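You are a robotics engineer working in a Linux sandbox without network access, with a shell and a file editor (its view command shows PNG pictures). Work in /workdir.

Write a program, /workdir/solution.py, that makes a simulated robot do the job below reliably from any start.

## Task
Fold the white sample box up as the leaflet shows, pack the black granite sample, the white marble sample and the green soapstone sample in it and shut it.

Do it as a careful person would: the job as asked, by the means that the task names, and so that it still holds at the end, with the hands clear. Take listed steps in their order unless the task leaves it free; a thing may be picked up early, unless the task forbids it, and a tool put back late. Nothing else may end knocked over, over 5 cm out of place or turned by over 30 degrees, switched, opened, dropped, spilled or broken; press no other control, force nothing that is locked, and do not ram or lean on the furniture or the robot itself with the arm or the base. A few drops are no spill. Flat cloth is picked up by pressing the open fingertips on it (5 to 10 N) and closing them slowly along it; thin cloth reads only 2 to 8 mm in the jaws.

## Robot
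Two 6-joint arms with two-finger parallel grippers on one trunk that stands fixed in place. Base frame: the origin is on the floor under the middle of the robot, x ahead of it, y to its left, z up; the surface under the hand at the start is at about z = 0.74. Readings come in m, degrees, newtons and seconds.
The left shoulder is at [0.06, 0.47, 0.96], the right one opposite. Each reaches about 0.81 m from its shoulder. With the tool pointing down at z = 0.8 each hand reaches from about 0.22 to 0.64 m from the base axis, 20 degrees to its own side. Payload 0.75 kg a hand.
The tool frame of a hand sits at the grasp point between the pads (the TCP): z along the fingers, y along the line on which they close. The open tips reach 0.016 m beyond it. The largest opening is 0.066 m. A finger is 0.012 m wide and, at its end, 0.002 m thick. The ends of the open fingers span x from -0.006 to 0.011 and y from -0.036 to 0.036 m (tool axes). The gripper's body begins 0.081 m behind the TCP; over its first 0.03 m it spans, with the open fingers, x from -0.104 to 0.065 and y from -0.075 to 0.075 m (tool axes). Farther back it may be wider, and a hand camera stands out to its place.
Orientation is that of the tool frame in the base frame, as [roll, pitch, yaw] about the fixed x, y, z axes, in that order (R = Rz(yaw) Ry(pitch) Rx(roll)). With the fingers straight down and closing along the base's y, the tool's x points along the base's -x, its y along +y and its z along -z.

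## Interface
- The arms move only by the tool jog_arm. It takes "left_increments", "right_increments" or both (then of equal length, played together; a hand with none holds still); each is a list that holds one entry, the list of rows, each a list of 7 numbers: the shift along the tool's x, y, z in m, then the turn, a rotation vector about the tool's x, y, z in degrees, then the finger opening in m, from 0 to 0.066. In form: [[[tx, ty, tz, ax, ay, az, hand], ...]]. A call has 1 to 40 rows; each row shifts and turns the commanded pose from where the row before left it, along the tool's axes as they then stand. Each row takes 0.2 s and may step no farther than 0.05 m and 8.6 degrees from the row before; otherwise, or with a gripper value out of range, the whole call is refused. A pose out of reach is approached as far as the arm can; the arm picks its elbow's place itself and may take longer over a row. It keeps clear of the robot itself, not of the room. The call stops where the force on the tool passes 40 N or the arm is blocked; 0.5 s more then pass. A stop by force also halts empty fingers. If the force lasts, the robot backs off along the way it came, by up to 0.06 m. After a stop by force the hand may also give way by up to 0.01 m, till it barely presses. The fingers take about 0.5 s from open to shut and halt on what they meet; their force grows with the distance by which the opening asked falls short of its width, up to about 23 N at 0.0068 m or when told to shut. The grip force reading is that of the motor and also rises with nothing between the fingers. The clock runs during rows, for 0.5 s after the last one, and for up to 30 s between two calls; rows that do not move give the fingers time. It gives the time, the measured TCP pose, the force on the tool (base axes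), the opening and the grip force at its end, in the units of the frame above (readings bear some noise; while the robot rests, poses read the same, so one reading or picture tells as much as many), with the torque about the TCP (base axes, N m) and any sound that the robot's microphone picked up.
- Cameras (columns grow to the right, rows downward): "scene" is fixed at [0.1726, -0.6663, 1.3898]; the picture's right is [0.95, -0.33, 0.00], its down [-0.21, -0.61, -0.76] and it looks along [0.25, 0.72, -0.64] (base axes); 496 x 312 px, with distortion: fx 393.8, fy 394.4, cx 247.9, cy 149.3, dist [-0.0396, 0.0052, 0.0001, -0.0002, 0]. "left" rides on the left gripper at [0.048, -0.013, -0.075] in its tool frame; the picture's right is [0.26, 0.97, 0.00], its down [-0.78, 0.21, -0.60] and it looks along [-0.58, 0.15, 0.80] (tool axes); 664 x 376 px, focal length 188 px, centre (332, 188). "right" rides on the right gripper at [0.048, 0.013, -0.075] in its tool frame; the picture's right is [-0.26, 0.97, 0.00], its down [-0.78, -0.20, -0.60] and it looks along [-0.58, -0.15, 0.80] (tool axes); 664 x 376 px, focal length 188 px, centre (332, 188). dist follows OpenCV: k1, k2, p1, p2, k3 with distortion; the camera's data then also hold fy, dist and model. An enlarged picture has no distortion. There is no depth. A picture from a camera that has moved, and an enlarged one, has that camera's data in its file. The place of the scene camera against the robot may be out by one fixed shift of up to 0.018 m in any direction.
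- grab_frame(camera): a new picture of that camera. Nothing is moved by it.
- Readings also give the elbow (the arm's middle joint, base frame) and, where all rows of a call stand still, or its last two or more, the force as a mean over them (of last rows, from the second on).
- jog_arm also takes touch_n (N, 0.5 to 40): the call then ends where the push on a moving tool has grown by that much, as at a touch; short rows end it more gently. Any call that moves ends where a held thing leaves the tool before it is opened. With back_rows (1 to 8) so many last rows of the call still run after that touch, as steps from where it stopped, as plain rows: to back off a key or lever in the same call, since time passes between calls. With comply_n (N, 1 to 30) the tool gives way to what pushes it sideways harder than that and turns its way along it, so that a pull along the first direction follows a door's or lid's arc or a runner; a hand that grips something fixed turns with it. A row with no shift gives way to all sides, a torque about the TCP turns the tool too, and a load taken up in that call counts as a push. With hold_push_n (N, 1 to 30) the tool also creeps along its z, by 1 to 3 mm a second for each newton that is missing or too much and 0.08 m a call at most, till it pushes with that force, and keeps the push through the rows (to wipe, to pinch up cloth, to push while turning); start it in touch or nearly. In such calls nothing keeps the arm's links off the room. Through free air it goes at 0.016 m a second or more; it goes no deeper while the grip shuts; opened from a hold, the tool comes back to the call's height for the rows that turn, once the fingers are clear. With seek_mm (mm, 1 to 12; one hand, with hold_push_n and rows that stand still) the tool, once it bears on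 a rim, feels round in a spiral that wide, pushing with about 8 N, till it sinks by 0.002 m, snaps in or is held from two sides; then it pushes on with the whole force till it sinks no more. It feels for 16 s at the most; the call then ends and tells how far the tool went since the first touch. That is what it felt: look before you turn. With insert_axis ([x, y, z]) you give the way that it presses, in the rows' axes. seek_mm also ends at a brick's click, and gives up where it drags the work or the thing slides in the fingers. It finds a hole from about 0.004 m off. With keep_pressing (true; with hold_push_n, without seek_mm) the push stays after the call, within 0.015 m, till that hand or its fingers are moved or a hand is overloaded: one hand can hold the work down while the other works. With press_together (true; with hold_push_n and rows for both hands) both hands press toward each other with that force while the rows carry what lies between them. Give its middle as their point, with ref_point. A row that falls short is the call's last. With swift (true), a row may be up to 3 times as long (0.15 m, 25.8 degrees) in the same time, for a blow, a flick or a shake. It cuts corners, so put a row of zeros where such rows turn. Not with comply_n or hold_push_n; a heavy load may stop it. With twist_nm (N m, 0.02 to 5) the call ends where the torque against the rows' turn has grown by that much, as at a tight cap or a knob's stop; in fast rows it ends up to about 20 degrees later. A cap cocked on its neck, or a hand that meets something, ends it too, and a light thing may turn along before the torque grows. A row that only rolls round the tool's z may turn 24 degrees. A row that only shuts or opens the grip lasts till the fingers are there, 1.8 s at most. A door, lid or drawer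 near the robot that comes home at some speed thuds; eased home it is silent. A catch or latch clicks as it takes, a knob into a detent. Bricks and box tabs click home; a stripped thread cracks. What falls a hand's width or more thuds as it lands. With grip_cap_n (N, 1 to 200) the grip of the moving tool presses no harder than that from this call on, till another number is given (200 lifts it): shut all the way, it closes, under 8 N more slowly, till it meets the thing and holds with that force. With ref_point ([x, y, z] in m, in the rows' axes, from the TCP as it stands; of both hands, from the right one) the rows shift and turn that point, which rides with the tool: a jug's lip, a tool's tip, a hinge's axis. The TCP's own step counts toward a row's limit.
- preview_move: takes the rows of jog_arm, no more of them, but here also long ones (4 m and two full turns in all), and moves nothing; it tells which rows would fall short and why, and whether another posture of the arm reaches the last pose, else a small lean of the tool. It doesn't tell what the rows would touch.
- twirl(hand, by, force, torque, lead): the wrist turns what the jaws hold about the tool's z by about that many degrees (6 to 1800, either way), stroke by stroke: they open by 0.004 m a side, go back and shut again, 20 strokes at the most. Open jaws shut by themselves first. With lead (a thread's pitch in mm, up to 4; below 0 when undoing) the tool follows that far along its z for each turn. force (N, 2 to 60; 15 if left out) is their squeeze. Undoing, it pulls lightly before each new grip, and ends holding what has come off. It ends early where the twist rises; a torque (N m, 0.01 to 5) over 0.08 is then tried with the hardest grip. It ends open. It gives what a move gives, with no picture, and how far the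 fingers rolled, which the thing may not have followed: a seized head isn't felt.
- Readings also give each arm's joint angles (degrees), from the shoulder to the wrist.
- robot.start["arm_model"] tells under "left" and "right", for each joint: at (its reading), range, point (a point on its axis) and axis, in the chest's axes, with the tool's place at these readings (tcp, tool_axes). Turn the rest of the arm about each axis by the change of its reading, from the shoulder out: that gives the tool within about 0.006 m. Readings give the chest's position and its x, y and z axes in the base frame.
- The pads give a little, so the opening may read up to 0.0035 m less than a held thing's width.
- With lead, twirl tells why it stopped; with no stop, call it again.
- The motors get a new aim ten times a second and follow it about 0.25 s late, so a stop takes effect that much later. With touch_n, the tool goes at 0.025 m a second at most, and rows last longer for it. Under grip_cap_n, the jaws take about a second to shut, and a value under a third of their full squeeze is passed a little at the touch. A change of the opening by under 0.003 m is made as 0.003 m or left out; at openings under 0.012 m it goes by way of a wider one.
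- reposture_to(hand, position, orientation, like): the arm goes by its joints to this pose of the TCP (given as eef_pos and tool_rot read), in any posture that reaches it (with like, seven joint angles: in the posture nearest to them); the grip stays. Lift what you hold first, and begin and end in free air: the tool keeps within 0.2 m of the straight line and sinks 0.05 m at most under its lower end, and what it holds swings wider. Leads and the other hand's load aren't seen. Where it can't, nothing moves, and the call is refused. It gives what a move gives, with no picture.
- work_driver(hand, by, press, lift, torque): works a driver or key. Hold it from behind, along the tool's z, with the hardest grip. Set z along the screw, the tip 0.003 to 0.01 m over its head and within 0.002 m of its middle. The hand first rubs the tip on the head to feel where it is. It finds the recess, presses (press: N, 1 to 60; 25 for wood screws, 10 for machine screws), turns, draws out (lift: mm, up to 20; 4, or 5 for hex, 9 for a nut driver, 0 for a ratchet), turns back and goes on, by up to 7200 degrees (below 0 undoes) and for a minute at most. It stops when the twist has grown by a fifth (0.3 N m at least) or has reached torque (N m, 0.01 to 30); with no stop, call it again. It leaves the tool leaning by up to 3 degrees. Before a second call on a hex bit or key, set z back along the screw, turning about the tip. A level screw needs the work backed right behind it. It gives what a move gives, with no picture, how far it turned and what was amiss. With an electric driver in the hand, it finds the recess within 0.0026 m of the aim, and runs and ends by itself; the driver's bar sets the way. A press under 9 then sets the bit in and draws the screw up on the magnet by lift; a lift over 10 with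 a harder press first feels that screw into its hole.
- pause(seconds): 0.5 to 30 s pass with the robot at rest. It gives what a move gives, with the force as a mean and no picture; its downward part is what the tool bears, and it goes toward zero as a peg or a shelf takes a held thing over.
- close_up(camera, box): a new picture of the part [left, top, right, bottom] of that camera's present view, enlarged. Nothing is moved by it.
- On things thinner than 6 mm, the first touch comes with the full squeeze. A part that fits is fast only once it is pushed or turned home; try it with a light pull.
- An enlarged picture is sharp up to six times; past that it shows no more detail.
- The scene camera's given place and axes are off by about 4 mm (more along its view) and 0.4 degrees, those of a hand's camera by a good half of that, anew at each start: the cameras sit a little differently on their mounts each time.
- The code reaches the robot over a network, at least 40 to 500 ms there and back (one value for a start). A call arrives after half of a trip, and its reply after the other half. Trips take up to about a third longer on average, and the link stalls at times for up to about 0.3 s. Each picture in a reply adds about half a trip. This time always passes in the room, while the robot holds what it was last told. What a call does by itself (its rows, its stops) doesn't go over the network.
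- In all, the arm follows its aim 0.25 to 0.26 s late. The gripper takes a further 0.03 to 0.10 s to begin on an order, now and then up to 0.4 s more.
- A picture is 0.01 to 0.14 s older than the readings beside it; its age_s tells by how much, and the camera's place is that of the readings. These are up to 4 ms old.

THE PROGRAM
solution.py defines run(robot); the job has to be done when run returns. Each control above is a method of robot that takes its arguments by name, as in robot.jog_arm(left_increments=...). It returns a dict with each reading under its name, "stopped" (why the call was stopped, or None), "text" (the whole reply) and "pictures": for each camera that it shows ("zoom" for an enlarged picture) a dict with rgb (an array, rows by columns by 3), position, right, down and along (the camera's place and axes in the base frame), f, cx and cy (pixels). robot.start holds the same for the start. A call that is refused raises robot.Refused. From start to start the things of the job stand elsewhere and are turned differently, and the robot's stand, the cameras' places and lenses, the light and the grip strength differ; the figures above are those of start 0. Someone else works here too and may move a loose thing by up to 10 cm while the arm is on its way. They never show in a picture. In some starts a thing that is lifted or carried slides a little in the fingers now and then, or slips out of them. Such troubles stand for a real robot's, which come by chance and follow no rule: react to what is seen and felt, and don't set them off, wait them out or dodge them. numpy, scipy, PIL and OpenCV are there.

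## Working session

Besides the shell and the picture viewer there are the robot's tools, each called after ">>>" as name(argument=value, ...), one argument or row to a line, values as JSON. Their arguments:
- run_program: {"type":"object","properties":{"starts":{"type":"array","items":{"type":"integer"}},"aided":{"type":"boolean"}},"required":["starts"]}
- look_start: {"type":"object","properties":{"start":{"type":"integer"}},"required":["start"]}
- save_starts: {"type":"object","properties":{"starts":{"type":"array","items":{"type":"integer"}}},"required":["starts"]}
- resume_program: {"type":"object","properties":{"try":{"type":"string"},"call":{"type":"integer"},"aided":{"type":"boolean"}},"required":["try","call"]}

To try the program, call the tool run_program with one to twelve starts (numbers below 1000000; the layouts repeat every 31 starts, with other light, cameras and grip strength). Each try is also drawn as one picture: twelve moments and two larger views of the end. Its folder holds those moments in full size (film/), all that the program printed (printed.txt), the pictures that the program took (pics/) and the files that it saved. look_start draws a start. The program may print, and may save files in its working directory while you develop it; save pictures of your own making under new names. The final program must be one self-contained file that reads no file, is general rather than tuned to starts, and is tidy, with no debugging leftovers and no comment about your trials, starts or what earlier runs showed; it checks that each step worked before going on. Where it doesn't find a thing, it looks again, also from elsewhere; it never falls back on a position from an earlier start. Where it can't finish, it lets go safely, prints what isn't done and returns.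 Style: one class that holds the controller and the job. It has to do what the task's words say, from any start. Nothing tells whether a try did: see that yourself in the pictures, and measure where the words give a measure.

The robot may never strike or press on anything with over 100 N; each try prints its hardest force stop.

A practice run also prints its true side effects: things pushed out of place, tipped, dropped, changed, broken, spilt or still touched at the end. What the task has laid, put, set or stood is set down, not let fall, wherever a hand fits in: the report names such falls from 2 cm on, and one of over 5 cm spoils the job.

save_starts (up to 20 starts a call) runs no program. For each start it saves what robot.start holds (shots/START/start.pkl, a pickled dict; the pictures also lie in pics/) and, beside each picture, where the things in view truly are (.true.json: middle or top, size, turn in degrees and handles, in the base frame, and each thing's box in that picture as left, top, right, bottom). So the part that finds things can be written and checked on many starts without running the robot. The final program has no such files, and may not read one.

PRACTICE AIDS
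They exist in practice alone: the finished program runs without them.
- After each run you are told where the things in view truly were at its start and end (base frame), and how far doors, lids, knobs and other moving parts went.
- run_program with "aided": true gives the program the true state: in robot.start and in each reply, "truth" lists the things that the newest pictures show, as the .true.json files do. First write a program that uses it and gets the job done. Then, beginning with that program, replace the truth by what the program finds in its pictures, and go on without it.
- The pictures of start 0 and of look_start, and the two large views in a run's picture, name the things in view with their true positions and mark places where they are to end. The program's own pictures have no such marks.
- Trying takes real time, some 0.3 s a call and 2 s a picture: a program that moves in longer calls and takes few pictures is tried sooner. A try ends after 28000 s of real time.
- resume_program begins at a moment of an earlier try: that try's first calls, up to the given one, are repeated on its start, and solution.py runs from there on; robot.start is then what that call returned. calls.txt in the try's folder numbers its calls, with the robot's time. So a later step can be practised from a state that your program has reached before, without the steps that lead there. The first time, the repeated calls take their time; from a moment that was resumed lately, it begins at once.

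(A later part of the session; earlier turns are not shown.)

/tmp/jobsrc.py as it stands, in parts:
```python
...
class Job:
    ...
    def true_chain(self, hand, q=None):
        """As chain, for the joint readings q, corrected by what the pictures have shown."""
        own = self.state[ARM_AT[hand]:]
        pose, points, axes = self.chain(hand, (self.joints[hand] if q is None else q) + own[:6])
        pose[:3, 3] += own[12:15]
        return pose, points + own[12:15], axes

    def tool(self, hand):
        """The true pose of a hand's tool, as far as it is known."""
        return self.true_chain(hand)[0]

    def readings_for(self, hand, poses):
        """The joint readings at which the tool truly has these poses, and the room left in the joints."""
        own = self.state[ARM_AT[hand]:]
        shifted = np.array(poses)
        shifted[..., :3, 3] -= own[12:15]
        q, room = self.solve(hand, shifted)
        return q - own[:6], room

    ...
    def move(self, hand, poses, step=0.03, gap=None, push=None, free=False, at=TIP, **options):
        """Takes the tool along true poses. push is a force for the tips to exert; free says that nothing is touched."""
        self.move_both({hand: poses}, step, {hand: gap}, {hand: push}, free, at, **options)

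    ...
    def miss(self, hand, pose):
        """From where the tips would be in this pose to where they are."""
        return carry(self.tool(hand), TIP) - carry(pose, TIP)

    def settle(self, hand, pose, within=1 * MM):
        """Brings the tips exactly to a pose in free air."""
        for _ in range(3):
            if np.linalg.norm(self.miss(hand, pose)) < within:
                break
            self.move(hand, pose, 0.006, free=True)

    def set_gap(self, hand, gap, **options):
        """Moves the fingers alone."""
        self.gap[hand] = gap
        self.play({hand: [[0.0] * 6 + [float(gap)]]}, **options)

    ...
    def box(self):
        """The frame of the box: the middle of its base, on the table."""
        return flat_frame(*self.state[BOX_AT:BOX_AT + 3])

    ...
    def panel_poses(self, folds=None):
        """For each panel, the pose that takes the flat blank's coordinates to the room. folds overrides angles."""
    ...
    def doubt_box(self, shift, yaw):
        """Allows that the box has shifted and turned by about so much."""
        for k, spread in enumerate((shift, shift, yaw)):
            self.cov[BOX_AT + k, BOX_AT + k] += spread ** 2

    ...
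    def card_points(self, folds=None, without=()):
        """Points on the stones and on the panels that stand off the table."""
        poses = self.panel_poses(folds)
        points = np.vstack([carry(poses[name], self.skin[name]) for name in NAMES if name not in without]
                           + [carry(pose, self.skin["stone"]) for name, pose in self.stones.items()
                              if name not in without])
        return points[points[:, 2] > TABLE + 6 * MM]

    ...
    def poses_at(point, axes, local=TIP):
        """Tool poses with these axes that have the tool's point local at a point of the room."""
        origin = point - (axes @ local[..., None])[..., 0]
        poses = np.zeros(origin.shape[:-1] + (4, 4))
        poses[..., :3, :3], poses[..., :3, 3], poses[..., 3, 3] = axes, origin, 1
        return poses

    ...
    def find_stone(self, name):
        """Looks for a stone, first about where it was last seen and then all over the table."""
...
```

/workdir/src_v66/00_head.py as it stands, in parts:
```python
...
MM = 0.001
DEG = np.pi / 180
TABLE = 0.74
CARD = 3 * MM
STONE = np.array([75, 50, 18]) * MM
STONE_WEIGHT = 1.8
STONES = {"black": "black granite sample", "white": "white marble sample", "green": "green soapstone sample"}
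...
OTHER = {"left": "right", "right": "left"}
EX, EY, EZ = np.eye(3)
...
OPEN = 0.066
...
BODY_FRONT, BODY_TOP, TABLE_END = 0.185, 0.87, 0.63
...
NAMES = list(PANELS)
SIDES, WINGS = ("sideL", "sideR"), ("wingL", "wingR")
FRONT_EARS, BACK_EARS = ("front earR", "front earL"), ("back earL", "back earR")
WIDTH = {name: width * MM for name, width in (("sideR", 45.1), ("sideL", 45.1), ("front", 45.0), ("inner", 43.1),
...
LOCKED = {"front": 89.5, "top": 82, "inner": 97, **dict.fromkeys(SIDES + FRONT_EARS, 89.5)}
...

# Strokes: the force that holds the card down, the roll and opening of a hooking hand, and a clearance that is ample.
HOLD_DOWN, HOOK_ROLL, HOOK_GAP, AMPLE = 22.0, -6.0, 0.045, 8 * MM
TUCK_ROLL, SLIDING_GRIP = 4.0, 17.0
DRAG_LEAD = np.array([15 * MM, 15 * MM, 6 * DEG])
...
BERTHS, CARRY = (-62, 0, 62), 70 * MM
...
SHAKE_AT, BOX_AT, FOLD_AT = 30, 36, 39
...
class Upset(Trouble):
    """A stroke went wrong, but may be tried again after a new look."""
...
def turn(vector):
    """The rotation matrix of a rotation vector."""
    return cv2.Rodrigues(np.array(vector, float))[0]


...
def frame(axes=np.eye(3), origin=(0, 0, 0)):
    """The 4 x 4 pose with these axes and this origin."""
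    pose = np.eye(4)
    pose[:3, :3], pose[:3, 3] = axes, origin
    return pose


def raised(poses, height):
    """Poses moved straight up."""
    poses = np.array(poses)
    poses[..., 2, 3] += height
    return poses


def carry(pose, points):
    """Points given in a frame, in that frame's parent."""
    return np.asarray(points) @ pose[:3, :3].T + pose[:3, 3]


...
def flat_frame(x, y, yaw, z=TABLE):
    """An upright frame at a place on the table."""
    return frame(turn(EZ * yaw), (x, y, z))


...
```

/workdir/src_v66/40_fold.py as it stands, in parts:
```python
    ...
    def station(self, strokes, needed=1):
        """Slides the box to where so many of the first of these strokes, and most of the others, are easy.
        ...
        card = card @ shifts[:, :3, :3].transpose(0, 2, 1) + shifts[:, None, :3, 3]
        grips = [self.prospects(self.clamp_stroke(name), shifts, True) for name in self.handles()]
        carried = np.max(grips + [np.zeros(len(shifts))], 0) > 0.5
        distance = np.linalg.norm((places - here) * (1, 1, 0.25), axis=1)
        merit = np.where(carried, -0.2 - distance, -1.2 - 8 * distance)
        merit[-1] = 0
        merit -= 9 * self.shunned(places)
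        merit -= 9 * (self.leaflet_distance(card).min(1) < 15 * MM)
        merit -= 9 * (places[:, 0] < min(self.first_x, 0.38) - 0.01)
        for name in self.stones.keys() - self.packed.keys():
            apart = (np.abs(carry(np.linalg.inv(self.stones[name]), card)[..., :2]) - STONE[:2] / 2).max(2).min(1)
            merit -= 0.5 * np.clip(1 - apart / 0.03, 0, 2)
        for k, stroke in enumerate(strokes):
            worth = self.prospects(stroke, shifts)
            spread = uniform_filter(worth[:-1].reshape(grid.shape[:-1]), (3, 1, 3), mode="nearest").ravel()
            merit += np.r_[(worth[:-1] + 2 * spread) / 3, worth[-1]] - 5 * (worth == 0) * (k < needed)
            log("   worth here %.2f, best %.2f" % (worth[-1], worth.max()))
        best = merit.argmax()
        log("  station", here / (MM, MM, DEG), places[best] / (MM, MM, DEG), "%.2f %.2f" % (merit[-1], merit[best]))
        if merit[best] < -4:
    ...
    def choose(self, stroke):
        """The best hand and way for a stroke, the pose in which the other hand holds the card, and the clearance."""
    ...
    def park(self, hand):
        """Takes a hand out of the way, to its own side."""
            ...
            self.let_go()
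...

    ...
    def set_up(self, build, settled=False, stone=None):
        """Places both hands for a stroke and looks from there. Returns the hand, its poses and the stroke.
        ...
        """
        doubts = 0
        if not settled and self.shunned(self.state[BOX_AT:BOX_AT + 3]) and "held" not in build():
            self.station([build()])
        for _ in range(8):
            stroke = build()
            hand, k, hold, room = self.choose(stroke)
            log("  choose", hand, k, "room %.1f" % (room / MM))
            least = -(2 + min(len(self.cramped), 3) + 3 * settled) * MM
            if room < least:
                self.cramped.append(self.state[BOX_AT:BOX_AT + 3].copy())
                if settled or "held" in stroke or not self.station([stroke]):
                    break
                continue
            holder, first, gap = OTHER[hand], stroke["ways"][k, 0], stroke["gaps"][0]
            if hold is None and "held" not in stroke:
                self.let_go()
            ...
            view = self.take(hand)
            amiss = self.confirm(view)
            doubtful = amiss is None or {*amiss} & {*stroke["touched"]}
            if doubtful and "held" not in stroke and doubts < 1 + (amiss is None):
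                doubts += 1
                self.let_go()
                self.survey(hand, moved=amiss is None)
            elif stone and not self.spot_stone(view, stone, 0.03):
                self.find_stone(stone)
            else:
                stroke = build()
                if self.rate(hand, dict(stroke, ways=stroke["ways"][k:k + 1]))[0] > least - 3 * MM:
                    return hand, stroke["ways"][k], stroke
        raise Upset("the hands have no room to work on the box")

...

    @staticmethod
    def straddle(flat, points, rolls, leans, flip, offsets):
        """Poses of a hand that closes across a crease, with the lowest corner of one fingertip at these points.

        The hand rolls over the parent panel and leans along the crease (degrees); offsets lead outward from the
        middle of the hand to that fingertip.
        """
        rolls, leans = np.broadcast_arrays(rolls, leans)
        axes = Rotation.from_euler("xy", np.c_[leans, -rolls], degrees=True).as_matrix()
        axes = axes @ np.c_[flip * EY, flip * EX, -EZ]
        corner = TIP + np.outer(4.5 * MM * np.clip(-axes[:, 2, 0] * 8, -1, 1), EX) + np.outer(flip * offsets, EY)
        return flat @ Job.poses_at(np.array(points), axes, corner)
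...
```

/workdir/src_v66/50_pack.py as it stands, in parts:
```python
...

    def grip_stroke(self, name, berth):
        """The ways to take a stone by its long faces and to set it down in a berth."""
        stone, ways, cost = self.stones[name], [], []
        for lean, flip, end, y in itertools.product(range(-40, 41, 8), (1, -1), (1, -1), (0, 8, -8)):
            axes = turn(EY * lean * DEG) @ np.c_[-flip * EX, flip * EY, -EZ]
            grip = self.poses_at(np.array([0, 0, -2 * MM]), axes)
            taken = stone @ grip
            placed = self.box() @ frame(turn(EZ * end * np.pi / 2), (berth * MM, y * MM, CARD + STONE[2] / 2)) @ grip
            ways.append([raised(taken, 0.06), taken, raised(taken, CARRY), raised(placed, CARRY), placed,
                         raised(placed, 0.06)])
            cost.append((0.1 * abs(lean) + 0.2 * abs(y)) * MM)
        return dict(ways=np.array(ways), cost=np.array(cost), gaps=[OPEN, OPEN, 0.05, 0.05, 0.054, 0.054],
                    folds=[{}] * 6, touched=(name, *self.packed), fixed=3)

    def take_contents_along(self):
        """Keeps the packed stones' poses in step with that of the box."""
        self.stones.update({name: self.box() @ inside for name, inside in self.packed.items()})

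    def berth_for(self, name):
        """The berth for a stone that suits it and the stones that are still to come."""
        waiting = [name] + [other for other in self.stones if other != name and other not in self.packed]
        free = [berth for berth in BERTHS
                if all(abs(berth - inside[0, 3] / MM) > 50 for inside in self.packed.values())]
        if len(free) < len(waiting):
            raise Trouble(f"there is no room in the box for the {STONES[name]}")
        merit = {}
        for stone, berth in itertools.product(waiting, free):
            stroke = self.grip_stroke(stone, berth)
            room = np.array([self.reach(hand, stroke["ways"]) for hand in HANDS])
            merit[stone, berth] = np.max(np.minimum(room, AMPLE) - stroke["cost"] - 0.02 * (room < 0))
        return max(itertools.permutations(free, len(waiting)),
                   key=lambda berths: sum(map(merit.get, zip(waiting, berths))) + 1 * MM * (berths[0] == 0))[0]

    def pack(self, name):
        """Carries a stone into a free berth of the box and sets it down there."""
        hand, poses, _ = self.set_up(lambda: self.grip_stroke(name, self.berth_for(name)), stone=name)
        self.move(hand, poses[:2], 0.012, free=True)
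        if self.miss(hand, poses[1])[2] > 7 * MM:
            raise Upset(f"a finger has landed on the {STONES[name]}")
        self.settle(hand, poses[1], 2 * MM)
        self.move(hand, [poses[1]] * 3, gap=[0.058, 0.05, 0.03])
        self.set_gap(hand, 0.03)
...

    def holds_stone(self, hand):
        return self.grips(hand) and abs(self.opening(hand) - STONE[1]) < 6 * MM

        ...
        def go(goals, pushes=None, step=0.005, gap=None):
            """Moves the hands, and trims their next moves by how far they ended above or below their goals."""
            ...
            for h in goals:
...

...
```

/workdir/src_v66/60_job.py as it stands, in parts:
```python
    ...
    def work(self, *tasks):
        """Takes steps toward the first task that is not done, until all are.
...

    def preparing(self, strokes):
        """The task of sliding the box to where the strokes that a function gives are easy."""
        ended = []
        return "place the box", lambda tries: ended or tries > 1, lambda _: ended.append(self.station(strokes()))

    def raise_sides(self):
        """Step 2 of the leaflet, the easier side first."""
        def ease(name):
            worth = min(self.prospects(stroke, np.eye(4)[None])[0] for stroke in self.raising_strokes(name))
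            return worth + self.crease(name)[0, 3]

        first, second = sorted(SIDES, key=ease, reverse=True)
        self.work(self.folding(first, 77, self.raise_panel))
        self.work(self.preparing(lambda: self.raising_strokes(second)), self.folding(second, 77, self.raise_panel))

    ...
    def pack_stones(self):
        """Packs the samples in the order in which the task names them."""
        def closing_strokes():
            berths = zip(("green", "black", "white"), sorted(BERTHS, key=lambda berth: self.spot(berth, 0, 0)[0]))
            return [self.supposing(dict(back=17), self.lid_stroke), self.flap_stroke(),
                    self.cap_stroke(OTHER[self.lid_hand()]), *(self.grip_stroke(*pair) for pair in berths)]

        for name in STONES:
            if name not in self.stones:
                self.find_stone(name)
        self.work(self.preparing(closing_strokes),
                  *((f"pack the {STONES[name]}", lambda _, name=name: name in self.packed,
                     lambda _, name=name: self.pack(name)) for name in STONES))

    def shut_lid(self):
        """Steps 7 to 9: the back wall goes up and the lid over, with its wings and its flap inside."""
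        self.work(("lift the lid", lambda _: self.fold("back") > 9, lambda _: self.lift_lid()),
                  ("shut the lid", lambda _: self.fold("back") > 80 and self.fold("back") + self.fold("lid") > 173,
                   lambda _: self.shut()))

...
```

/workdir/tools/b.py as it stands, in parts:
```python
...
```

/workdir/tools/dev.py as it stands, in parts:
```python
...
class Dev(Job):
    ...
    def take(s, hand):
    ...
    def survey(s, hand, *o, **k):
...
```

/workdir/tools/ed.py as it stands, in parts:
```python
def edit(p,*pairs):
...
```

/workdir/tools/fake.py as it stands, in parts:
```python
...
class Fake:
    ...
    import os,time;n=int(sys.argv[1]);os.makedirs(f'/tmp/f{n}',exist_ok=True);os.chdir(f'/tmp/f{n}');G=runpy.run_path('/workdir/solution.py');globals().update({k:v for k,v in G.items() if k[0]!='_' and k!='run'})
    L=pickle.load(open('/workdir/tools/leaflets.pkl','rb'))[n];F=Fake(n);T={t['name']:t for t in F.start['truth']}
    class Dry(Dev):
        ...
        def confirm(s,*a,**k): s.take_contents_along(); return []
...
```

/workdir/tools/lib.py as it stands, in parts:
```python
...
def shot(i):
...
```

View /tmp/m.png

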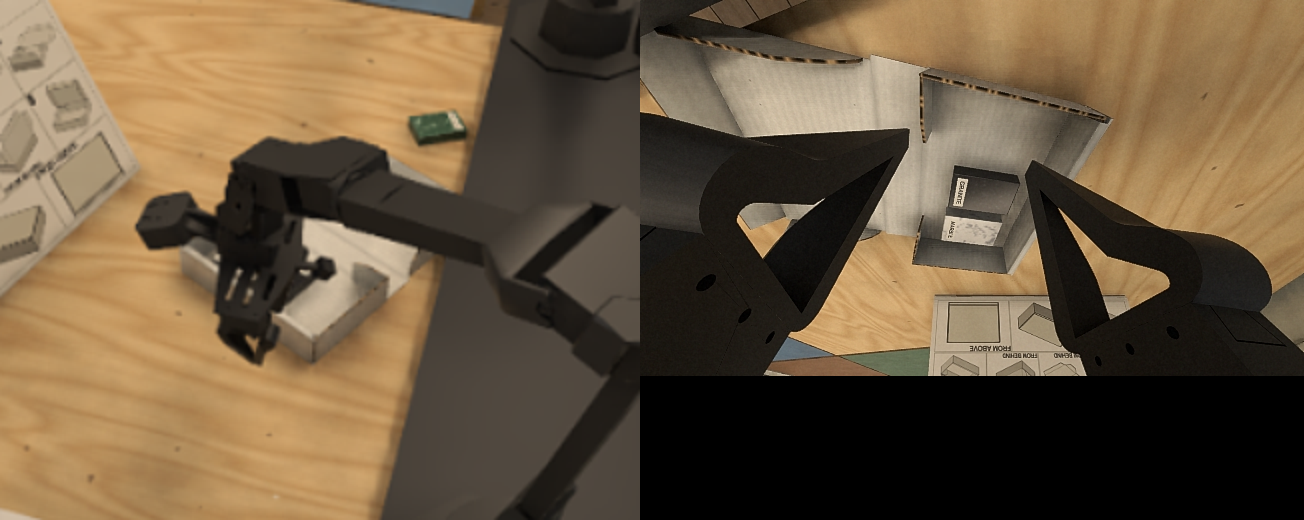

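```bash
cd /workdir; cat tools/ed.py; cat > /tmp/e.py <<'E'
import sys; sys.path.insert(0,'/workdir/tools')
from ed import edit
edit('src/50_pack.py',
(('    def grip_stroke(self, name, berth):','    def take_contents_along(self):'),
'''    def grip_stroke(self, name, places, rolls=(0,)):
        """The ways to take a stone by its long faces and to set it down in one of some poses, each with its cost."""
        stone, ways, cost = self.stones[name], [], []
        for lean, roll, flip, (place, price) in itertools.product(range(-40, 41, 8), rolls, (1, -1), places):
            axes = turn(EX * roll * DEG) @ turn(EY * lean * DEG) @ np.c_[-flip * EX, flip * EY, -EZ]
            grip = self.poses_at(np.array([0, 0, -2 * MM]), axes)
            taken, placed = stone @ grip, place @ grip
            ways.append([raised(taken, 0.06), taken, raised(taken, CARRY), raised(placed, CARRY), placed,
                         raised(placed, 0.06)])
            cost.append((0.1 * abs(lean) + 0.5 * abs(roll)) * MM + price)
        return dict(ways=np.array(ways), cost=np.array(cost), gaps=[OPEN, OPEN, 0.05, 0.05, 0.054, 0.054],
                    folds=[{}] * 6, touched=(name, *self.packed), fixed=3)

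    def packing_stroke(self, name, berth=None):
        """A stone goes into a berth of the box; if none is given, into the one that suits it."""
        x = (self.berth_for(name) if berth is None else berth) * MM
        return self.grip_stroke(name, [(self.box() @ flat_frame(x, y, yaw, CARD + STONE[2] / 2), 0.2 * abs(y))
                                       for yaw in (np.pi / 2, -np.pi / 2) for y in (0, 8 * MM, -8 * MM)])

    def fetching_stroke(self, name):
        """A stone goes to a free spot on its side of the table, where it is easy to take from above."""
        stone, poses = self.stones[name], self.panel_poses()
        things = np.vstack([carry(poses[panel], self.skin[panel]) for panel in NAMES]
                           + [self.card_points(without=(name,))])[:, :2]
        best = np.array([0.42, np.copysign(0.33, stone[1, 3])])
        spots = best + np.array(list(itertools.product((0, -0.06, 0.06), (0, -0.08, 0.08))))
        crowding = np.maximum(0.1 - np.linalg.norm(spots[:, None] - things, axis=-1).min(1), 0)
        prices = 0.5 * crowding + 0.01 * np.linalg.norm(spots - best, axis=1)
        yaw = np.arctan2(stone[1, 0], stone[0, 0])
        places = [(flat_frame(*spots[k], yaw + swing * DEG, TABLE + STONE[2] / 2), prices[k])
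                  for k in np.argsort(prices)[:3] for swing in (0, 40, -40)]
        return self.grip_stroke(name, places, (0, 5, -5, 10, -10))

'''),
('stroke = self.grip_stroke(stone, berth)','stroke = self.packing_stroke(stone, berth)'),
(('    def pack(self, name):','    def holds_stone(self, hand):'),
'''    def handy(self, name):
        """Whether a stone can be packed straight from where it lies."""
        return self.choose(self.packing_stroke(name))[3] >= LEAST_ROOM

    def carry_stone(self, name, hand, grip, path, step, push=STONE_WEIGHT * EZ):
        """Moves a hand with a stone, whose pose in the hand is grip, and feels whether it is still there."""
        try:
            if self.holds_stone(hand):
                self.move(hand, path, step, push=push)
        finally:
            self.stones[name] = self.tool(hand) @ grip
        if not self.holds_stone(hand):
            raise Upset(f"the {STONES[name]} is not in the hand")

    def take_stone(self, name, hand, poses):
        """Grips a stone and carries it, level, until it is above its goal. Returns its pose in the hand."""
        self.move(hand, poses[:2], 0.012, free=True)
        if self.miss(hand, poses[1])[2] > 7 * MM:
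            raise Upset(f"a finger has landed on the {STONES[name]}")
        self.settle(hand, poses[1], 2 * MM)
        self.move(hand, [poses[1]] * 3, gap=[0.058, 0.05, 0.03])
        self.set_gap(hand, 0.03)
        grip = np.linalg.inv(poses[1]) @ self.stones[name]
        self.carry_stone(name, hand, grip, poses[2], 0.012)
        q, across = self.readings_for(hand, poses[2:4])[0], []
        for share in np.linspace(0, 1, 7)[1:]:
            pose = self.true_chain(hand, q[0] + share * (q[1] - q[0]))[0]
            swing = np.arctan2(*(pose[:3, :3] @ poses[2, :3, :3].T)[[1, 0], 0])
            across.append(frame(turn(EZ * swing) @ poses[2, :3, :3], (*pose[:2, 3], poses[3, 2, 3])))
        self.carry_stone(name, hand, grip, across, 0.025)
        return grip

    def set_stone_down(self, name, hand, grip, down):
        """Lowers a stone and lets it go, or lifts it again if it lands too high. Tells whether it has let it go."""
        self.carry_stone(name, hand, grip, [raised(down, CARRY), raised(down, 22 * MM)], 0.01)
        down = frame(origin=-0.7 * self.miss(hand, raised(down, 22 * MM)) * (1, 1, 0)) @ down
        self.carry_stone(name, hand, grip, [raised(down, 8 * MM), down, raised(down, -1 * MM)], 0.004,
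                         np.outer([STONE_WEIGHT, STONE_WEIGHT, -4], EZ))
        if self.miss(hand, down)[2] > 12 * MM:
            self.carry_stone(name, hand, grip, raised(down, CARRY), 0.012)
            return False
        self.set_gap(hand, 0.054)
        return True

    def fetch(self, name):
        """Moves a stone that lies awkwardly to a better place on the table."""
        hand, poses, _ = self.set_up(lambda: self.fetching_stroke(name), settled=True, stone=name)
        grip = self.take_stone(name, hand, poses)
        if not self.set_stone_down(name, hand, grip, poses[4]):
            raise Upset(f"the {STONES[name]} does not reach the table")
        self.stones[name] = poses[4] @ grip
        self.move(hand, [poses[4], poses[5]], 0.012, gap=OPEN)

    def pack(self, name):
        """Carries a stone into a free berth of the box and sets it down there."""
        hand, poses, _ = self.set_up(lambda: self.packing_stroke(name), stone=name)
        berth, grip = np.linalg.inv(self.box()) @ poses[4], self.take_stone(name, hand, poses)
        for _ in range(3):
            self.doubt_box(1 * MM, 0.3 * DEG)
            if self.confirm(self.take(hand)) is None:
                self.survey(OTHER[hand], moved=True)
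                self.park(OTHER[hand])
            if self.set_stone_down(name, hand, grip, self.box() @ berth):
                self.packed[name] = berth @ grip
                self.take_contents_along()
                self.move(hand, raised(self.true_chain(hand, self.goal[hand])[0], CARRY), 0.012)
                return
        raise Upset(f"the {STONES[name]} does not reach the bottom of the box")

'''))
edit('src/00_head.py',
('''# Strokes: the force that holds the card down, the roll and opening of a hooking hand, and a clearance that is ample.
HOLD_DOWN, HOOK_ROLL, HOOK_GAP, AMPLE = 22.0, -6.0, 0.045, 8 * MM
''','''# Strokes: the force that holds the card down, the roll and opening of a hooking hand, and the range of clearances.
HOLD_DOWN, HOOK_ROLL, HOOK_GAP = 22.0, -6.0, 0.045
LEAST_ROOM, AMPLE = -2 * MM, 8 * MM
'''))
edit('src/40_fold.py',
('least = -(2 + min(len(self.cramped), 3) + 3 * settled) * MM','least = LEAST_ROOM - (min(len(self.cramped), 3) + 3 * settled) * MM'),
('''                self.find_stone(stone)
''','''                self.find_stone(stone)
                if not settled and not self.handy(stone):
                    break
'''),
('''        merit -= 9 * (places[:, 0] < min(self.first_x, 0.38) - 0.01)
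''','''        merit -= 9 * (places[:, 0] < min(self.first_x, 0.38) - 0.01)
        nearest = card[:, card[0, :, 2] > TABLE + 0.012, 0].min(1, initial=1)
        merit -= np.clip((BODY_FRONT - nearest) / (5 * MM), 0, 9)
'''))
edit('src/60_job.py',
(('    def preparing(self, strokes):','    def raise_sides(self):'),
'''    @staticmethod
    def helping(what, step, needless=lambda: False):
        """A task that only eases later ones: it is done once, and given up after two tries."""
        ended = []
        return what, lambda tries: ended or tries > 1 or needless(), lambda _: ended.append(step())

    def preparing(self, strokes):
        """The task of sliding the box to where the strokes that a function gives are easy."""
        return self.helping("place the box", lambda: self.station(strokes()))

'''),
('*(self.grip_stroke(*pair) for pair in berths)]','*(self.packing_stroke(*pair) for pair in berths)]'),
(('        self.work(self.preparing(closing_strokes),','    def shut_lid(self):'),
'''        self.work(self.preparing(closing_strokes))
        for name in STONES:
            self.pack_stone(name)

    def pack_stone(self, name):
        """Packs a sample; one that lies awkwardly is fetched to a better place first."""
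        def packed(_=None):
            return name in self.packed

        self.work(self.helping(f"fetch the {STONES[name]}", lambda: self.fetch(name),
                               lambda: packed() or self.handy(name)),
                  (f"pack the {STONES[name]}", packed, lambda _: self.pack(name)))

'''))
E
python3 /tmp/e.py; diff <(cat src_v66/*.py) <(cat src/*.py) | grep -c '^[<>]'; python3 tools/wrap.py; grep -n "grip_stroke" -r src tools/dev.py tools/fake.py | cut -c1-140
cat > /tmp/g179.py <<'E'
import sys; sys.path.insert(0,'/workdir/tools')
from lib import *
j,S,T=shot(24)
def setbox(x,y,yaw):
    j.state[BOX_AT:BOX_AT+3]=x,y,yaw*DEG
    j.take_contents_along()
j.clicks=2
for n,a in {**LOCKED,'back earL':93,'back earR':93,'wingL':100,'wingR':100,'flap':74}.items(): j.state[FOLD_AT+NAMES.index(n)]=a*DEG
j.packed={'black':frame(turn(EZ*np.pi/2),(0,0,0.012)),'white':frame(turn(EZ*np.pi/2),(-0.062,0,0.012))}
j.first_x=0.364
for (x,y) in ((.22,-.3),(.24,-.3),(.26,-.3),(.28,-.3),(.24,-.45),(.24,.35),(.26,.45),(.62,.35),(.68,.35),(.72,.42),(.55,-.42),(.45,.55),(.4,-.25)):
  o=[]
  t=time.time()
  for yaw in (0,30,60,90,120,150):
    j.stones={'green':flat_frame(x,y,yaw*DEG,0.749)}
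    setbox(0.40,0.05,180)
    a=j.choose(j.packing_stroke('green'))[3]/MM
    if a>=-2: o.append('%5.0f       '%a); continue
    st=j.fetching_stroke('green'); h,k,_,b=j.choose(st)
    w=st['ways'][k]; j.stones['green']=w[4]@np.linalg.inv(w[1])@j.stones['green']
    o.append('%5.0f/%3.0f/%2.0f'%(max(a,-99),b/MM,j.choose(j.packing_stroke('green'))[3]/MM))
  print(x,y,*o,'%.1fs'%(time.time()-t))
E
python3 /tmp/g179.py
```

```text
def edit(p,*pairs):
    p='/workdir/'+p; s=open(p).read()
    for a,b in pairs:
        if isinstance(a,tuple):
            i=s.index(a[0]); j=s.index(a[1],i) if a[1] else len(s); s=s[:i]+b+s[j:]
        else:
            assert a in s,(p,a); s=s.replace(a,b)
    open(p,'w').write(s)
160
src/50_pack.py:4:    def grip_stroke(self, name, places, rolls=(0,)):
src/50_pack.py:20:        return self.grip_stroke(name, [(self.box() @ flat_frame(x, y, yaw, CARD + STONE[2] / 2), 0.2 * abs(y))
src/50_pack.py:35:        return self.grip_stroke(name, places, (0, 5, -5, 10, -10))
0.22 -0.3    -5/ 14/ 3   -28/  9/ 3   -49/  3/ 3   -40/-10/ 3   -10/  3/ 3    -5/ 12/ 3 0.8s
0.24 -0.3    -5/ 20/ 3   -33/  8/ 3   -21/ 11/ 3   -10/ -3/ 3    -3/ 10/ 3     1        0.7s
0.26 -0.3    -0           -7/ 16/ 3    -8/ 10/ 3     0            1           -5/ 16/ 3 0.5s
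0.28 -0.3     1            2            1            1            1           -5/ 26/ 3 0.3s
0.24 -0.45   -49/ 20/ 3   -49/  8/ 3   -16/ 10/ 3   -20/ -3/ 3    -5/ 10/ 3    -7/  8/ 3 0.8s
0.24 0.35     1           -0           -3/ 10/ 3   -12/ -3/ 3    -3/ 10/ 3    -0        0.6s
0.26 0.45     3            3            1            0            1            3        0.2s
0.62 0.35     3            3            3            3            3            3        0.2s
0.68 0.35    -0           -5/ 12/ 3   -34/ 10/ 3   -49/  8/ 3    -0           -0        0.5s
0.72 0.42    -2/ 17/ 3   -49/ 16/ 3   -49/ -6/ 3   -49/-49/ 3   -19/ 12/ 3    -2/ 13/ 3 0.8s
0.55 -0.42     3            3            3            3            3            3        0.2s
0.45 0.55     3            3           -0            3            3            3        0.2s
0.4 -0.25    -9/ -2/ 3    -5/  1/ 3     1            3            1           -5/  4/ 3 0.7s
```

```bash
cd /workdir; python3 tools/b.py; (python3 tools/fake.py 3 | tail -2 | cut -c1-200) & (python3 tools/fake.py 24 | tail -2 | cut -c1-200); wait
```

```text
The box is folded, packed and shut.
3 cpu 54 t 1019 moves 5 drags 4 tight [-2.2, 1.9, 0.7, 0.9, 1.5]
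The box is folded, packed and shut.
24 cpu 80 t 1097 moves 7 drags 0 tight [-8.6, 0.8, 0.1, -6.2, -16.9, -15.0]
```

>>> run_program(
  starts=[179,210,182,183,184,189,193,194,196,213,214,215],
  aided=true,
)

```text
start 179: the program ran to its end; ended at 1303 s after 484 calls; force stops 1, the hardest at 40 N; side effects: none; picture: runs/067_start179/film.png
truly, at the start (base frame, m): white sample box middle [0.364, 0.029, 0.741], turned 175.0 degrees; black granite sample middle [0.51, 0.432, 0.749], turned 108.0 degrees; white sample box inside top [0.364, 0.028, 0.743], turned 175.0 degrees; white marble sample middle [0.31, 0.36, 0.749], turned -32.0 degrees; green soapstone sample middle [0.312, -0.338, 0.749], turned -59.0 degrees; white sample box right back ear middle [0.222, -0.052, 0.741], turned to 0.0 degrees (shut 90.0, open 0.0); white sample box back wall middle [0.356, -0.064, 0.741], turned to -0.0 degrees (shut 90.0, open 0.0); white sample box inner wall middle [0.377, 0.174, 0.741], turned to 0.0 degrees (shut 90.0, open 0.0); white sample box right lid wing middle [0.224, -0.145, 0.741], turned to 0.0 degrees (shut 90.0, open 0.0); white sample box lid middle [0.348, -0.153, 0.741], turned to -0.0 degrees (shut 90.0, open 0.0); white sample box right side middle [0.23, 0.042, 0.741], turned to 0.0 degrees (shut 90.0, open 0.0); white sample box wall top middle [0.375, 0.149, 0.741], turned to -0.0 degrees (shut 90.0, open 0.0); white sample box front wall middle [0.373, 0.123, 0.741], turned to -0.0 degrees (shut 90.0, open 0.0); white sample box lid flap middle [0.34, -0.237, 0.741], turned to 0.0 degrees (shut 90.0, open 0.0); white sample box left front ear middle [0.506, 0.114, 0.741], turned to -0.0 degrees (shut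 90.0, open 0.0); white sample box right front ear middle [0.239, 0.138, 0.741], turned to -0.0 degrees (shut 90.0, open 0.0)
truly, at the end (base frame, m): white sample box inside top [0.4, 0.048, 0.743], turned 179.0 degrees; white sample box wall top middle [0.401, 0.118, 0.787], turned to 90.4 degrees (shut 90.0, open 0.0); white sample box front wall middle [0.401, 0.121, 0.764], turned to 89.3 degrees (shut 90.0, open 0.0); white sample box inner wall middle [0.4, 0.114, 0.764], turned to 88.7 degrees (shut 90.0, open 0.0); white sample box right side middle [0.288, 0.051, 0.764], turned to 89.4 degrees (shut 90.0, open 0.0); white sample box right lid wing middle [0.296, 0.047, 0.768], turned to 100.3 degrees (shut 90.0, open 0.0); white sample box lid middle [0.4, 0.043, 0.784], turned to 93.6 degrees (shut 90.0, open 0.0); white sample box back wall middle [0.399, -0.023, 0.764], turned to 88.2 degrees (shut 90.0, open 0.0); white sample box left side middle [0.512, 0.049, 0.764], turned to 89.4 degrees (shut 90.0, open 0.0)
truly, parts that move: white sample box right back ear turns from 90 (shut) to 0 (open) degrees: 0 at the start, -78.7 to 172 on the way, 94.2 at the end; white sample box back wall turns from 90 (shut) to 0 (open) degrees: -0 at the start, -0.2 to 90.7 on the way, 88.2 at the end; white sample box inner wall turns from 90 (shut) to 0 (open) degrees: 0 at the start, -0.1 to 105.8 on the way, 88.7 at the end; white sample box right lid wing turns from 90 (shut) to 0 (open) degrees: 0 at the start, 0 to 172 on the way, 100.3 at the end; white sample box lid turns from 90 (shut) to 0 (open) degrees: -0 at the start, -1.4 to 93.6 on the way, 93.6 at the end; white sample box right side turns from 90 (shut) to 0 (open) degrees: 0 at the start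, 0 to 160.9 on the way, 89.4 at the end; white sample box wall top turns from 90 (shut) to 0 (open) degrees: -0 at the start, -0 to 96.5 on the way, 90.4 at the end; white sample box front wall turns from 90 (shut) to 0 (open) degrees: -0 at the start, -0.1 to 93 on the way, 89.3 at the end
The box is folded, packed and shut.

start 210: the program ran to its end; ended at 1196 s after 483 calls; force stops 0; side effects: none; picture: runs/067_start210/film.png
truly, at the start (base frame, m): white sample box middle [0.364, 0.029, 0.741], turned 175.0 degrees; black granite sample middle [0.51, 0.432, 0.749], turned 108.0 degrees; white sample box inside top [0.364, 0.028, 0.743], turned 175.0 degrees; white marble sample middle [0.31, 0.36, 0.749], turned -32.0 degrees; green soapstone sample middle [0.312, -0.338, 0.749], turned -59.0 degrees; white sample box back wall middle [0.356, -0.065, 0.741], turned to -0.0 degrees (shut 90.0, open 0.0); white sample box lid middle [0.348, -0.153, 0.741], turned to -0.0 degrees (shut 90.0, open 0.0); white sample box right back ear middle [0.222, -0.052, 0.741], turned to 0.0 degrees (shut 90.0, open 0.0); white sample box left back ear middle [0.489, -0.076, 0.741], turned to 0.0 degrees (shut 90.0, open 0.0); white sample box right side middle [0.23, 0.041, 0.741], turned to 0.0 degrees (shut 90.0, open 0.0); white sample box right lid wing middle [0.224, -0.145, 0.741], turned to 0.0 degrees (shut 90.0, open 0.0); white sample box left side middle [0.498, 0.017, 0.741], turned to 0.0 degrees (shut 90.0, open 0.0); white sample box left lid wing middle [0.471, -0.167, 0.741], turned to 0.0 degrees (shut 90.0, open 0.0); white sample box front wall middle [0.373, 0.123, 0.741], turned to -0.0 degrees (shut 90.0, open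 0.0); white sample box lid flap middle [0.34, -0.237, 0.741], turned to 0.0 degrees (shut 90.0, open 0.0); white sample box wall top middle [0.375, 0.149, 0.741], turned to -0.0 degrees (shut 90.0, open 0.0)
truly, at the end (base frame, m): white sample box inside top [0.399, 0.05, 0.743], turned -173.0 degrees; white sample box wall top middle [0.391, 0.119, 0.787], turned to 89.3 degrees (shut 90.0, open 0.0); white sample box front wall middle [0.391, 0.123, 0.764], turned to 89.3 degrees (shut 90.0, open 0.0); white sample box inner wall middle [0.391, 0.116, 0.765], turned to 89.8 degrees (shut 90.0, open 0.0); white sample box lid flap middle [0.392, 0.112, 0.762], turned to 85.8 degrees (shut 90.0, open 0.0); white sample box lid middle [0.4, 0.045, 0.783], turned to 94.1 degrees (shut 90.0, open 0.0); white sample box right side middle [0.288, 0.038, 0.764], turned to 89.6 degrees (shut 90.0, open 0.0); white sample box back wall middle [0.408, -0.02, 0.764], turned to 88.7 degrees (shut 90.0, open 0.0); white sample box left side middle [0.51, 0.065, 0.764], turned to 89.5 degrees (shut 90.0, open 0.0)
truly, parts that move: white sample box back wall turns from 90 (shut) to 0 (open) degrees: -0 at the start, -0.6 to 90.7 on the way, 88.7 at the end; white sample box lid turns from 90 (shut) to 0 (open) degrees: -0 at the start, -1.4 to 94.1 on the way, 94.1 at the end; white sample box right back ear turns from 90 (shut) to 0 (open) degrees: 0 at the start, -78.9 to 172 on the way, 91 at the end; white sample box left back ear turns from 90 (shut) to 0 (open) degrees: 0 at the start, -78.4 to 172 on the way, 89.5 at the end; white sample box right side turns from 90 (shut) to 0 (open) degrees: 0 at the start, 0 to 161 on the way, 89.6 at the end; white sample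 box right lid wing turns from 90 (shut) to 0 (open) degrees: 0 at the start, 0 to 172 on the way, 99.5 at the end; white sample box left side turns from 90 (shut) to 0 (open) degrees: 0 at the start, 0 to 160.8 on the way, 89.5 at the end; white sample box left lid wing turns from 90 (shut) to 0 (open) degrees: 0 at the start, 0 to 172 on the way, 99.7 at the end
The box is folded, packed and shut.

start 182: the program ran to its end; ended at 860 s after 359 calls; force stops 0; side effects: none; picture: runs/067_start182/film.png
truly, at the start (base frame, m): white sample box middle [0.442, 0.129, 0.741], turned 173.0 degrees; black granite sample middle [0.345, 0.429, 0.749], turned -80.0 degrees; white sample box inside top [0.442, 0.128, 0.743], turned 173.0 degrees; white marble sample middle [0.473, 0.453, 0.749], turned -103.0 degrees; green soapstone sample middle [0.317, -0.305, 0.749], turned -23.0 degrees; white sample box right lid wing middle [0.298, -0.041, 0.741], turned to 0.0 degrees (shut 90.0, open 0.0); white sample box lid middle [0.421, -0.053, 0.741], turned to -0.0 degrees (shut 90.0, open 0.0); white sample box right back ear middle [0.298, 0.052, 0.741], turned to 0.0 degrees (shut 90.0, open 0.0); white sample box back wall middle [0.431, 0.036, 0.741], turned to -0.0 degrees (shut 90.0, open 0.0); white sample box lid flap middle [0.411, -0.137, 0.741], turned to 0.0 degrees (shut 90.0, open 0.0); white sample box right front ear middle [0.32, 0.241, 0.741], turned to -0.0 degrees (shut 90.0, open 0.0); white sample box inner wall middle [0.459, 0.274, 0.741], turned to 0.0 degrees (shut 90.0, open 0.0); white sample box right side middle [0.309, 0.145, 0.741], turned to 0.0 degrees (shut 90.0, open 0.0); white sample box wall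 top middle [0.456, 0.249, 0.741], turned to -0.0 degrees (shut 90.0, open 0.0); white sample box left lid wing middle [0.544, -0.07, 0.741], turned to 0.0 degrees (shut 90.0, open 0.0); white sample box front wall middle [0.453, 0.223, 0.741], turned to -0.0 degrees (shut 90.0, open 0.0)
truly, at the end (base frame, m): white sample box middle [0.406, 0.154, 0.742], turned -179.0 degrees; black granite sample middle [0.345, 0.429, 0.749], turned -80.0 degrees; white marble sample middle [0.473, 0.453, 0.749], turned -103.0 degrees; green soapstone sample middle [0.317, -0.305, 0.749], turned -23.0 degrees; white sample box wall top middle [0.405, 0.223, 0.787], turned to 89.1 degrees (shut 90.0, open 0.0); white sample box front wall middle [0.405, 0.226, 0.764], turned to 89.3 degrees (shut 90.0, open 0.0); white sample box inner wall middle [0.405, 0.219, 0.765], turned to 90.0 degrees (shut 90.0, open 0.0); white sample box right side middle [0.294, 0.153, 0.764], turned to 89.1 degrees (shut 90.0, open 0.0); white sample box right back ear middle [0.321, 0.086, 0.764], turned to 93.2 degrees (shut 90.0, open 0.0); white sample box left side middle [0.518, 0.156, 0.764], turned to 89.1 degrees (shut 90.0, open 0.0); white sample box lid flap middle [0.41, -0.102, 0.759], turned to 68.5 degrees (shut 90.0, open 0.0); white sample box left back ear middle [0.493, 0.089, 0.764], turned to 93.9 degrees (shut 90.0, open 0.0); white sample box back wall middle [0.407, 0.06, 0.742], turned to -0.1 degrees (shut 90.0, open 0.0); white sample box right lid wing middle [0.305, -0.033, 0.758], turned to 100.0 degrees (shut 90.0, open 0.0); white sample box lid middle [0.409, -0.029, 0.741], turned to 0.0 degrees (shut 90.0, open 0.0); white sample box left lid wing middle [0.513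, -0.03, 0.758], turned to 100.5 degrees (shut 90.0, open 0.0)
truly, parts that move: white sample box right lid wing turns from 90 (shut) to 0 (open) degrees: 0 at the start, 0 to 172 on the way, 100 at the end; white sample box lid turns from 90 (shut) to 0 (open) degrees: -0 at the start, -0.1 to 0.8 on the way, 0 at the end; white sample box right back ear turns from 90 (shut) to 0 (open) degrees: 0 at the start, -73.9 to 172 on the way, 93.2 at the end; white sample box back wall turns from 90 (shut) to 0 (open) degrees: -0 at the start, -0.1 to 0.1 on the way, -0.1 at the end; white sample box lid flap turns from 90 (shut) to 0 (open) degrees: 0 at the start, 0 to 122.6 on the way, 68.5 at the end; white sample box right front ear turns from 90 (shut) to 0 (open) degrees: -0 at the start, -73.9 to 170.9 on the way, 89.6 at the end; white sample box inner wall turns from 90 (shut) to 0 (open) degrees: 0 at the start, 0 to 109.2 on the way, 90 at the end; white sample box right side turns from 90 (shut) to 0 (open) degrees: 0 at the start, 0 to 159.4 on the way, 89.1 at the end
Not done: pack the samples, shut the lid (the green soapstone sample is nowhere to be seen).

start 183: the program ran to its end; ended at 1230 s after 496 calls; force stops 0; side effects: none; picture: runs/067_start183/film.png
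truly, at the start (base frame, m): white sample box middle [0.41, 0.052, 0.741], turned 164.0 degrees; black granite sample middle [0.392, 0.321, 0.749], turned -93.0 degrees; white sample box inside top [0.41, 0.051, 0.743], turned 164.0 degrees; white marble sample middle [0.498, 0.381, 0.749], turned -33.0 degrees; green soapstone sample middle [0.378, -0.281, 0.749], turned 163.0 degrees; white sample box inner wall middle [0.451, 0.192, 0.741], turned to 0.0 degrees (shut 90.0, open 0.0); white sample box wall top middle [0.444, 0.168, 0.741], turned to -0.0 degrees (shut 90.0, open 0.0); white sample box right front ear middle [0.309, 0.183, 0.741], turned to -0.0 degrees (shut 90.0, open 0.0); white sample box front wall middle [0.437, 0.143, 0.741], turned to -0.0 degrees (shut 90.0, open 0.0); white sample box right back ear middle [0.256, 0.0, 0.741], turned to 0.0 degrees (shut 90.0, open 0.0); white sample box right lid wing middle [0.239, -0.092, 0.741], turned to 0.0 degrees (shut 90.0, open 0.0); white sample box back wall middle [0.384, -0.038, 0.741], turned to -0.0 degrees (shut 90.0, open 0.0); white sample box right side middle [0.282, 0.09, 0.741], turned to 0.0 degrees (shut 90.0, open 0.0); white sample box lid middle [0.359, -0.124, 0.741], turned to -0.0 degrees (shut 90.0, open 0.0); white sample box left front ear middle [0.566, 0.108, 0.741], turned to -0.0 degrees (shut 90.0, open 0.0); white sample box lid flap middle [0.335, -0.205, 0.741], turned to 0.0 degrees (shut 90.0, open 0.0)
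truly, at the end (base frame, m): white sample box inside top [0.443, 0.046, 0.743], turned -159.0 degrees; white sample box wall top middle [0.418, 0.111, 0.787], turned to 89.4 degrees (shut 90.0, open 0.0); white sample box front wall middle [0.417, 0.114, 0.764], turned to 89.3 degrees (shut 90.0, open 0.0); white sample box lid flap middle [0.421, 0.104, 0.762], turned to 85.4 degrees (shut 90.0, open 0.0); white sample box right back ear middle [0.385, -0.046, 0.764], turned to 92.9 degrees (shut 90.0, open 0.0); white sample box lid middle [0.445, 0.041, 0.783], turned to 94.4 degrees (shut 90.0, open 0.0); white sample box right side middle [0.338, 0.008, 0.764], turned to 89.7 degrees (shut 90.0, open 0.0); white sample box right lid wing middle [0.346, 0.007, 0.766], turned to 100.1 degrees (shut 90.0, open 0.0); white sample box left side middle [0.547, 0.086, 0.764], turned to 89.6 degrees (shut 90.0, open 0.0); white sample box back wall middle [0.468, -0.02, 0.764], turned to 88.5 degrees (shut 90.0, open 0.0)
truly, parts that move: white sample box inner wall turns from 90 (shut) to 0 (open) degrees: 0 at the start, 0 to 109.7 on the way, 89.7 at the end; white sample box wall top turns from 90 (shut) to 0 (open) degrees: -0 at the start, -0 to 97.6 on the way, 89.4 at the end; white sample box right front ear turns from 90 (shut) to 0 (open) degrees: -0 at the start, -77.6 to 172 on the way, 89.6 at the end; white sample box front wall turns from 90 (shut) to 0 (open) degrees: -0 at the start, -0.1 to 92.5 on the way, 89.3 at the end; white sample box right back ear turns from 90 (shut) to 0 (open) degrees: 0 at the start, -77.6 to 172 on the way, 92.9 at the end; white sample box right lid wing turns from 90 (shut) to 0 (open) degrees: 0 at the start,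 0 to 172 on the way, 100.1 at the end; white sample box back wall turns from 90 (shut) to 0 (open) degrees: -0 at the start, -0.6 to 90.7 on the way, 88.5 at the end; white sample box right side turns from 90 (shut) to 0 (open) degrees: 0 at the start, 0 to 160.5 on the way, 89.7 at the end
The box is folded, packed and shut.

start 184: the program ran to its end; ended at 1249 s after 568 calls; force stops 3, the hardest at 42 N; side effects: none; picture: runs/067_start184/film.png
truly, at the start (base frame, m): white sample box middle [0.468, 0.083, 0.741], turned 179.0 degrees; black granite sample middle [0.573, 0.327, 0.749], turned -72.0 degrees; white sample box inside top [0.468, 0.081, 0.743], turned 179.0 degrees; white marble sample middle [0.449, 0.303, 0.749], turned -132.0 degrees; green soapstone sample middle [0.413, -0.293, 0.749], turned -92.0 degrees; white sample box right back ear middle [0.332, -0.008, 0.741], turned to 0.0 degrees (shut 90.0, open 0.0); white sample box right lid wing middle [0.341, -0.101, 0.741], turned to 0.0 degrees (shut 90.0, open 0.0); white sample box back wall middle [0.466, -0.011, 0.741], turned to -0.0 degrees (shut 90.0, open 0.0); white sample box lid middle [0.465, -0.1, 0.741], turned to -0.0 degrees (shut 90.0, open 0.0); white sample box right side middle [0.334, 0.085, 0.741], turned to 0.0 degrees (shut 90.0, open 0.0); white sample box lid flap middle [0.463, -0.185, 0.741], turned to 0.0 degrees (shut 90.0, open 0.0); white sample box right front ear middle [0.336, 0.182, 0.741], turned to -0.0 degrees (shut 90.0, open 0.0); white sample box left lid wing middle [0.588, -0.105, 0.741], turned to 0.0 degrees (shut 90.0, open 0.0); white sample box left back ear middle [0.6, -0.013, 0.741], turned to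 0.0 degrees (shut 90.0, open 0.0); white sample box front wall middle [0.47, 0.177, 0.741], turned to -0.0 degrees (shut 90.0, open 0.0); white sample box inner wall middle [0.47, 0.228, 0.741], turned to 0.0 degrees (shut 90.0, open 0.0)
truly, at the end (base frame, m): white sample box middle [0.394, 0.055, 0.741], turned -172.0 degrees; white sample box inside top [0.394, 0.053, 0.743], turned -172.0 degrees; white sample box wall top middle [0.385, 0.123, 0.787], turned to 89.0 degrees (shut 90.0, open 0.0); white sample box front wall middle [0.385, 0.126, 0.764], turned to 89.3 degrees (shut 90.0, open 0.0); white sample box lid flap middle [0.386, 0.114, 0.762], turned to 84.2 degrees (shut 90.0, open 0.0); white sample box lid middle [0.395, 0.048, 0.783], turned to 95.4 degrees (shut 90.0, open 0.0); white sample box right side middle [0.284, 0.04, 0.764], turned to 89.7 degrees (shut 90.0, open 0.0); white sample box right lid wing middle [0.292, 0.036, 0.766], turned to 99.1 degrees (shut 90.0, open 0.0); white sample box left side middle [0.505, 0.069, 0.764], turned to 89.7 degrees (shut 90.0, open 0.0); white sample box back wall middle [0.404, -0.017, 0.764], turned to 87.4 degrees (shut 90.0, open 0.0)
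truly, parts that move: white sample box right back ear turns from 90 (shut) to 0 (open) degrees: 0 at the start, -76.1 to 172 on the way, 89.5 at the end; white sample box right lid wing turns from 90 (shut) to 0 (open) degrees: 0 at the start, 0 to 172 on the way, 99.1 at the end; white sample box back wall turns from 90 (shut) to 0 (open) degrees: -0 at the start, -0.6 to 90.6 on the way, 87.4 at the end; white sample box lid turns from 90 (shut) to 0 (open) degrees: -0 at the start, -1.6 to 95.4 on the way, 95.4 at the end; white sample box right side turns from 90 (shut) to 0 (open) degrees: 0 at the start, 0 to 160.1 on the way, 89.7 at the end; white sample box lid flap turns from 90 (shut) to 0 (open) degrees: 0 at the start, 0 to 119.6 on the way, 84.2 at the end; white sample box right front ear turns from 90 (shut) to 0 (open) degrees: -0 at the start, -76.2 to 171.2 on the way, 89.6 at the end; white sample box left lid wing turns from 90 (shut) to 0 (open) degrees: 0 at the start, 0 to 172 on the way, 98.6 at the end
The box is folded, packed and shut.

start 189: the program ran to its end; ended at 1189 s after 529 calls; force stops 2, the hardest at 46 N; side effects: none; picture: runs/067_start189/film.png
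truly, at the start (base frame, m): white sample box middle [0.405, 0.0, 0.741], turned -9.0 degrees; black granite sample middle [0.312, 0.329, 0.749], turned -43.0 degrees; white sample box inside top [0.405, 0.001, 0.743], turned -9.0 degrees; white marble sample middle [0.494, 0.339, 0.749], turned -98.0 degrees; green soapstone sample middle [0.366, -0.353, 0.749], turned -104.0 degrees; white sample box front wall middle [0.39, -0.093, 0.741], turned to -0.0 degrees (shut 90.0, open 0.0); white sample box wall top middle [0.386, -0.119, 0.741], turned to -0.0 degrees (shut 90.0, open 0.0); white sample box left front ear middle [0.257, -0.074, 0.741], turned to -0.0 degrees (shut 90.0, open 0.0); white sample box inner wall middle [0.382, -0.144, 0.741], turned to 0.0 degrees (shut 90.0, open 0.0); white sample box left side middle [0.272, 0.021, 0.741], turned to 0.0 degrees (shut 90.0, open 0.0); white sample box back wall middle [0.42, 0.093, 0.741], turned to -0.0 degrees (shut 90.0, open 0.0); white sample box left back ear middle [0.288, 0.113, 0.741], turned to 0.0 degrees (shut 90.0, open 0.0); white sample box right front ear middle [0.522, -0.117, 0.741], turned to -0.0 degrees (shut 90.0, open 0.0); white sample box left lid wing middle [0.312, 0.203, 0.741], turned to 0.0 degrees (shut 90.0, open 0.0); white sample box right side middle [0.537, -0.022, 0.741], turned to 0.0 degrees (shut 90.0, open 0.0); white sample box lid middle [0.434, 0.181, 0.741], turned to 0.0 degrees (shut 90.0, open 0.0)
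truly, at the end (base frame, m): white sample box inside top [0.401, -0.004, 0.743], turned 13.0 degrees; white sample box wall top middle [0.416, -0.072, 0.787], turned to 89.6 degrees (shut 90.0, open 0.0); white sample box front wall middle [0.417, -0.076, 0.764], turned to 89.3 degrees (shut 90.0, open 0.0); white sample box lid flap middle [0.414, -0.064, 0.762], turned to 84.6 degrees (shut 90.0, open 0.0); white sample box left side middle [0.292, -0.03, 0.764], turned to 89.6 degrees (shut 90.0, open 0.0); white sample box lid middle [0.4, 0.001, 0.783], turned to 95.0 degrees (shut 90.0, open 0.0); white sample box right side middle [0.51, 0.019, 0.764], turned to 89.6 degrees (shut 90.0, open 0.0); leaflet middle [0.7, 0.133, 0.873], turned -97.0 degrees
truly, parts that move: white sample box front wall turns from 90 (shut) to 0 (open) degrees: -0 at the start, -0.1 to 92.8 on the way, 89.3 at the end; white sample box wall top turns from 90 (shut) to 0 (open) degrees: -0 at the start, -0 to 96.9 on the way, 89.6 at the end; white sample box left front ear turns from 90 (shut) to 0 (open) degrees: -0 at the start, -38 to 166.2 on the way, 89.6 at the end; white sample box inner wall turns from 90 (shut) to 0 (open) degrees: 0 at the start, 0 to 109.8 on the way, 89.5 at the end; white sample box left side turns from 90 (shut) to 0 (open) degrees: 0 at the start, 0 to 148.3 on the way, 89.6 at the end; white sample box back wall turns from 90 (shut) to 0 (open) degrees: -0 at the start, -0.5 to 90.7 on the way, 87.8 at the end; white sample box left back ear turns from 90 (shut) to 0 (open) degrees: 0 at the start, -37.9 to 172 on the way, 89.4 at the end; white sample box right front ear turns from 90 (shut) to 0 (open) degrees: -0 at the start, -77.6 to 162.2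 on the way, 89.6 at the end
The box is folded, packed and shut.

start 193: the program ran to its end; ended at 1494 s after 648 calls; force stops 5, the hardest at 51 N; side effects: none; picture: runs/067_start193/film.png
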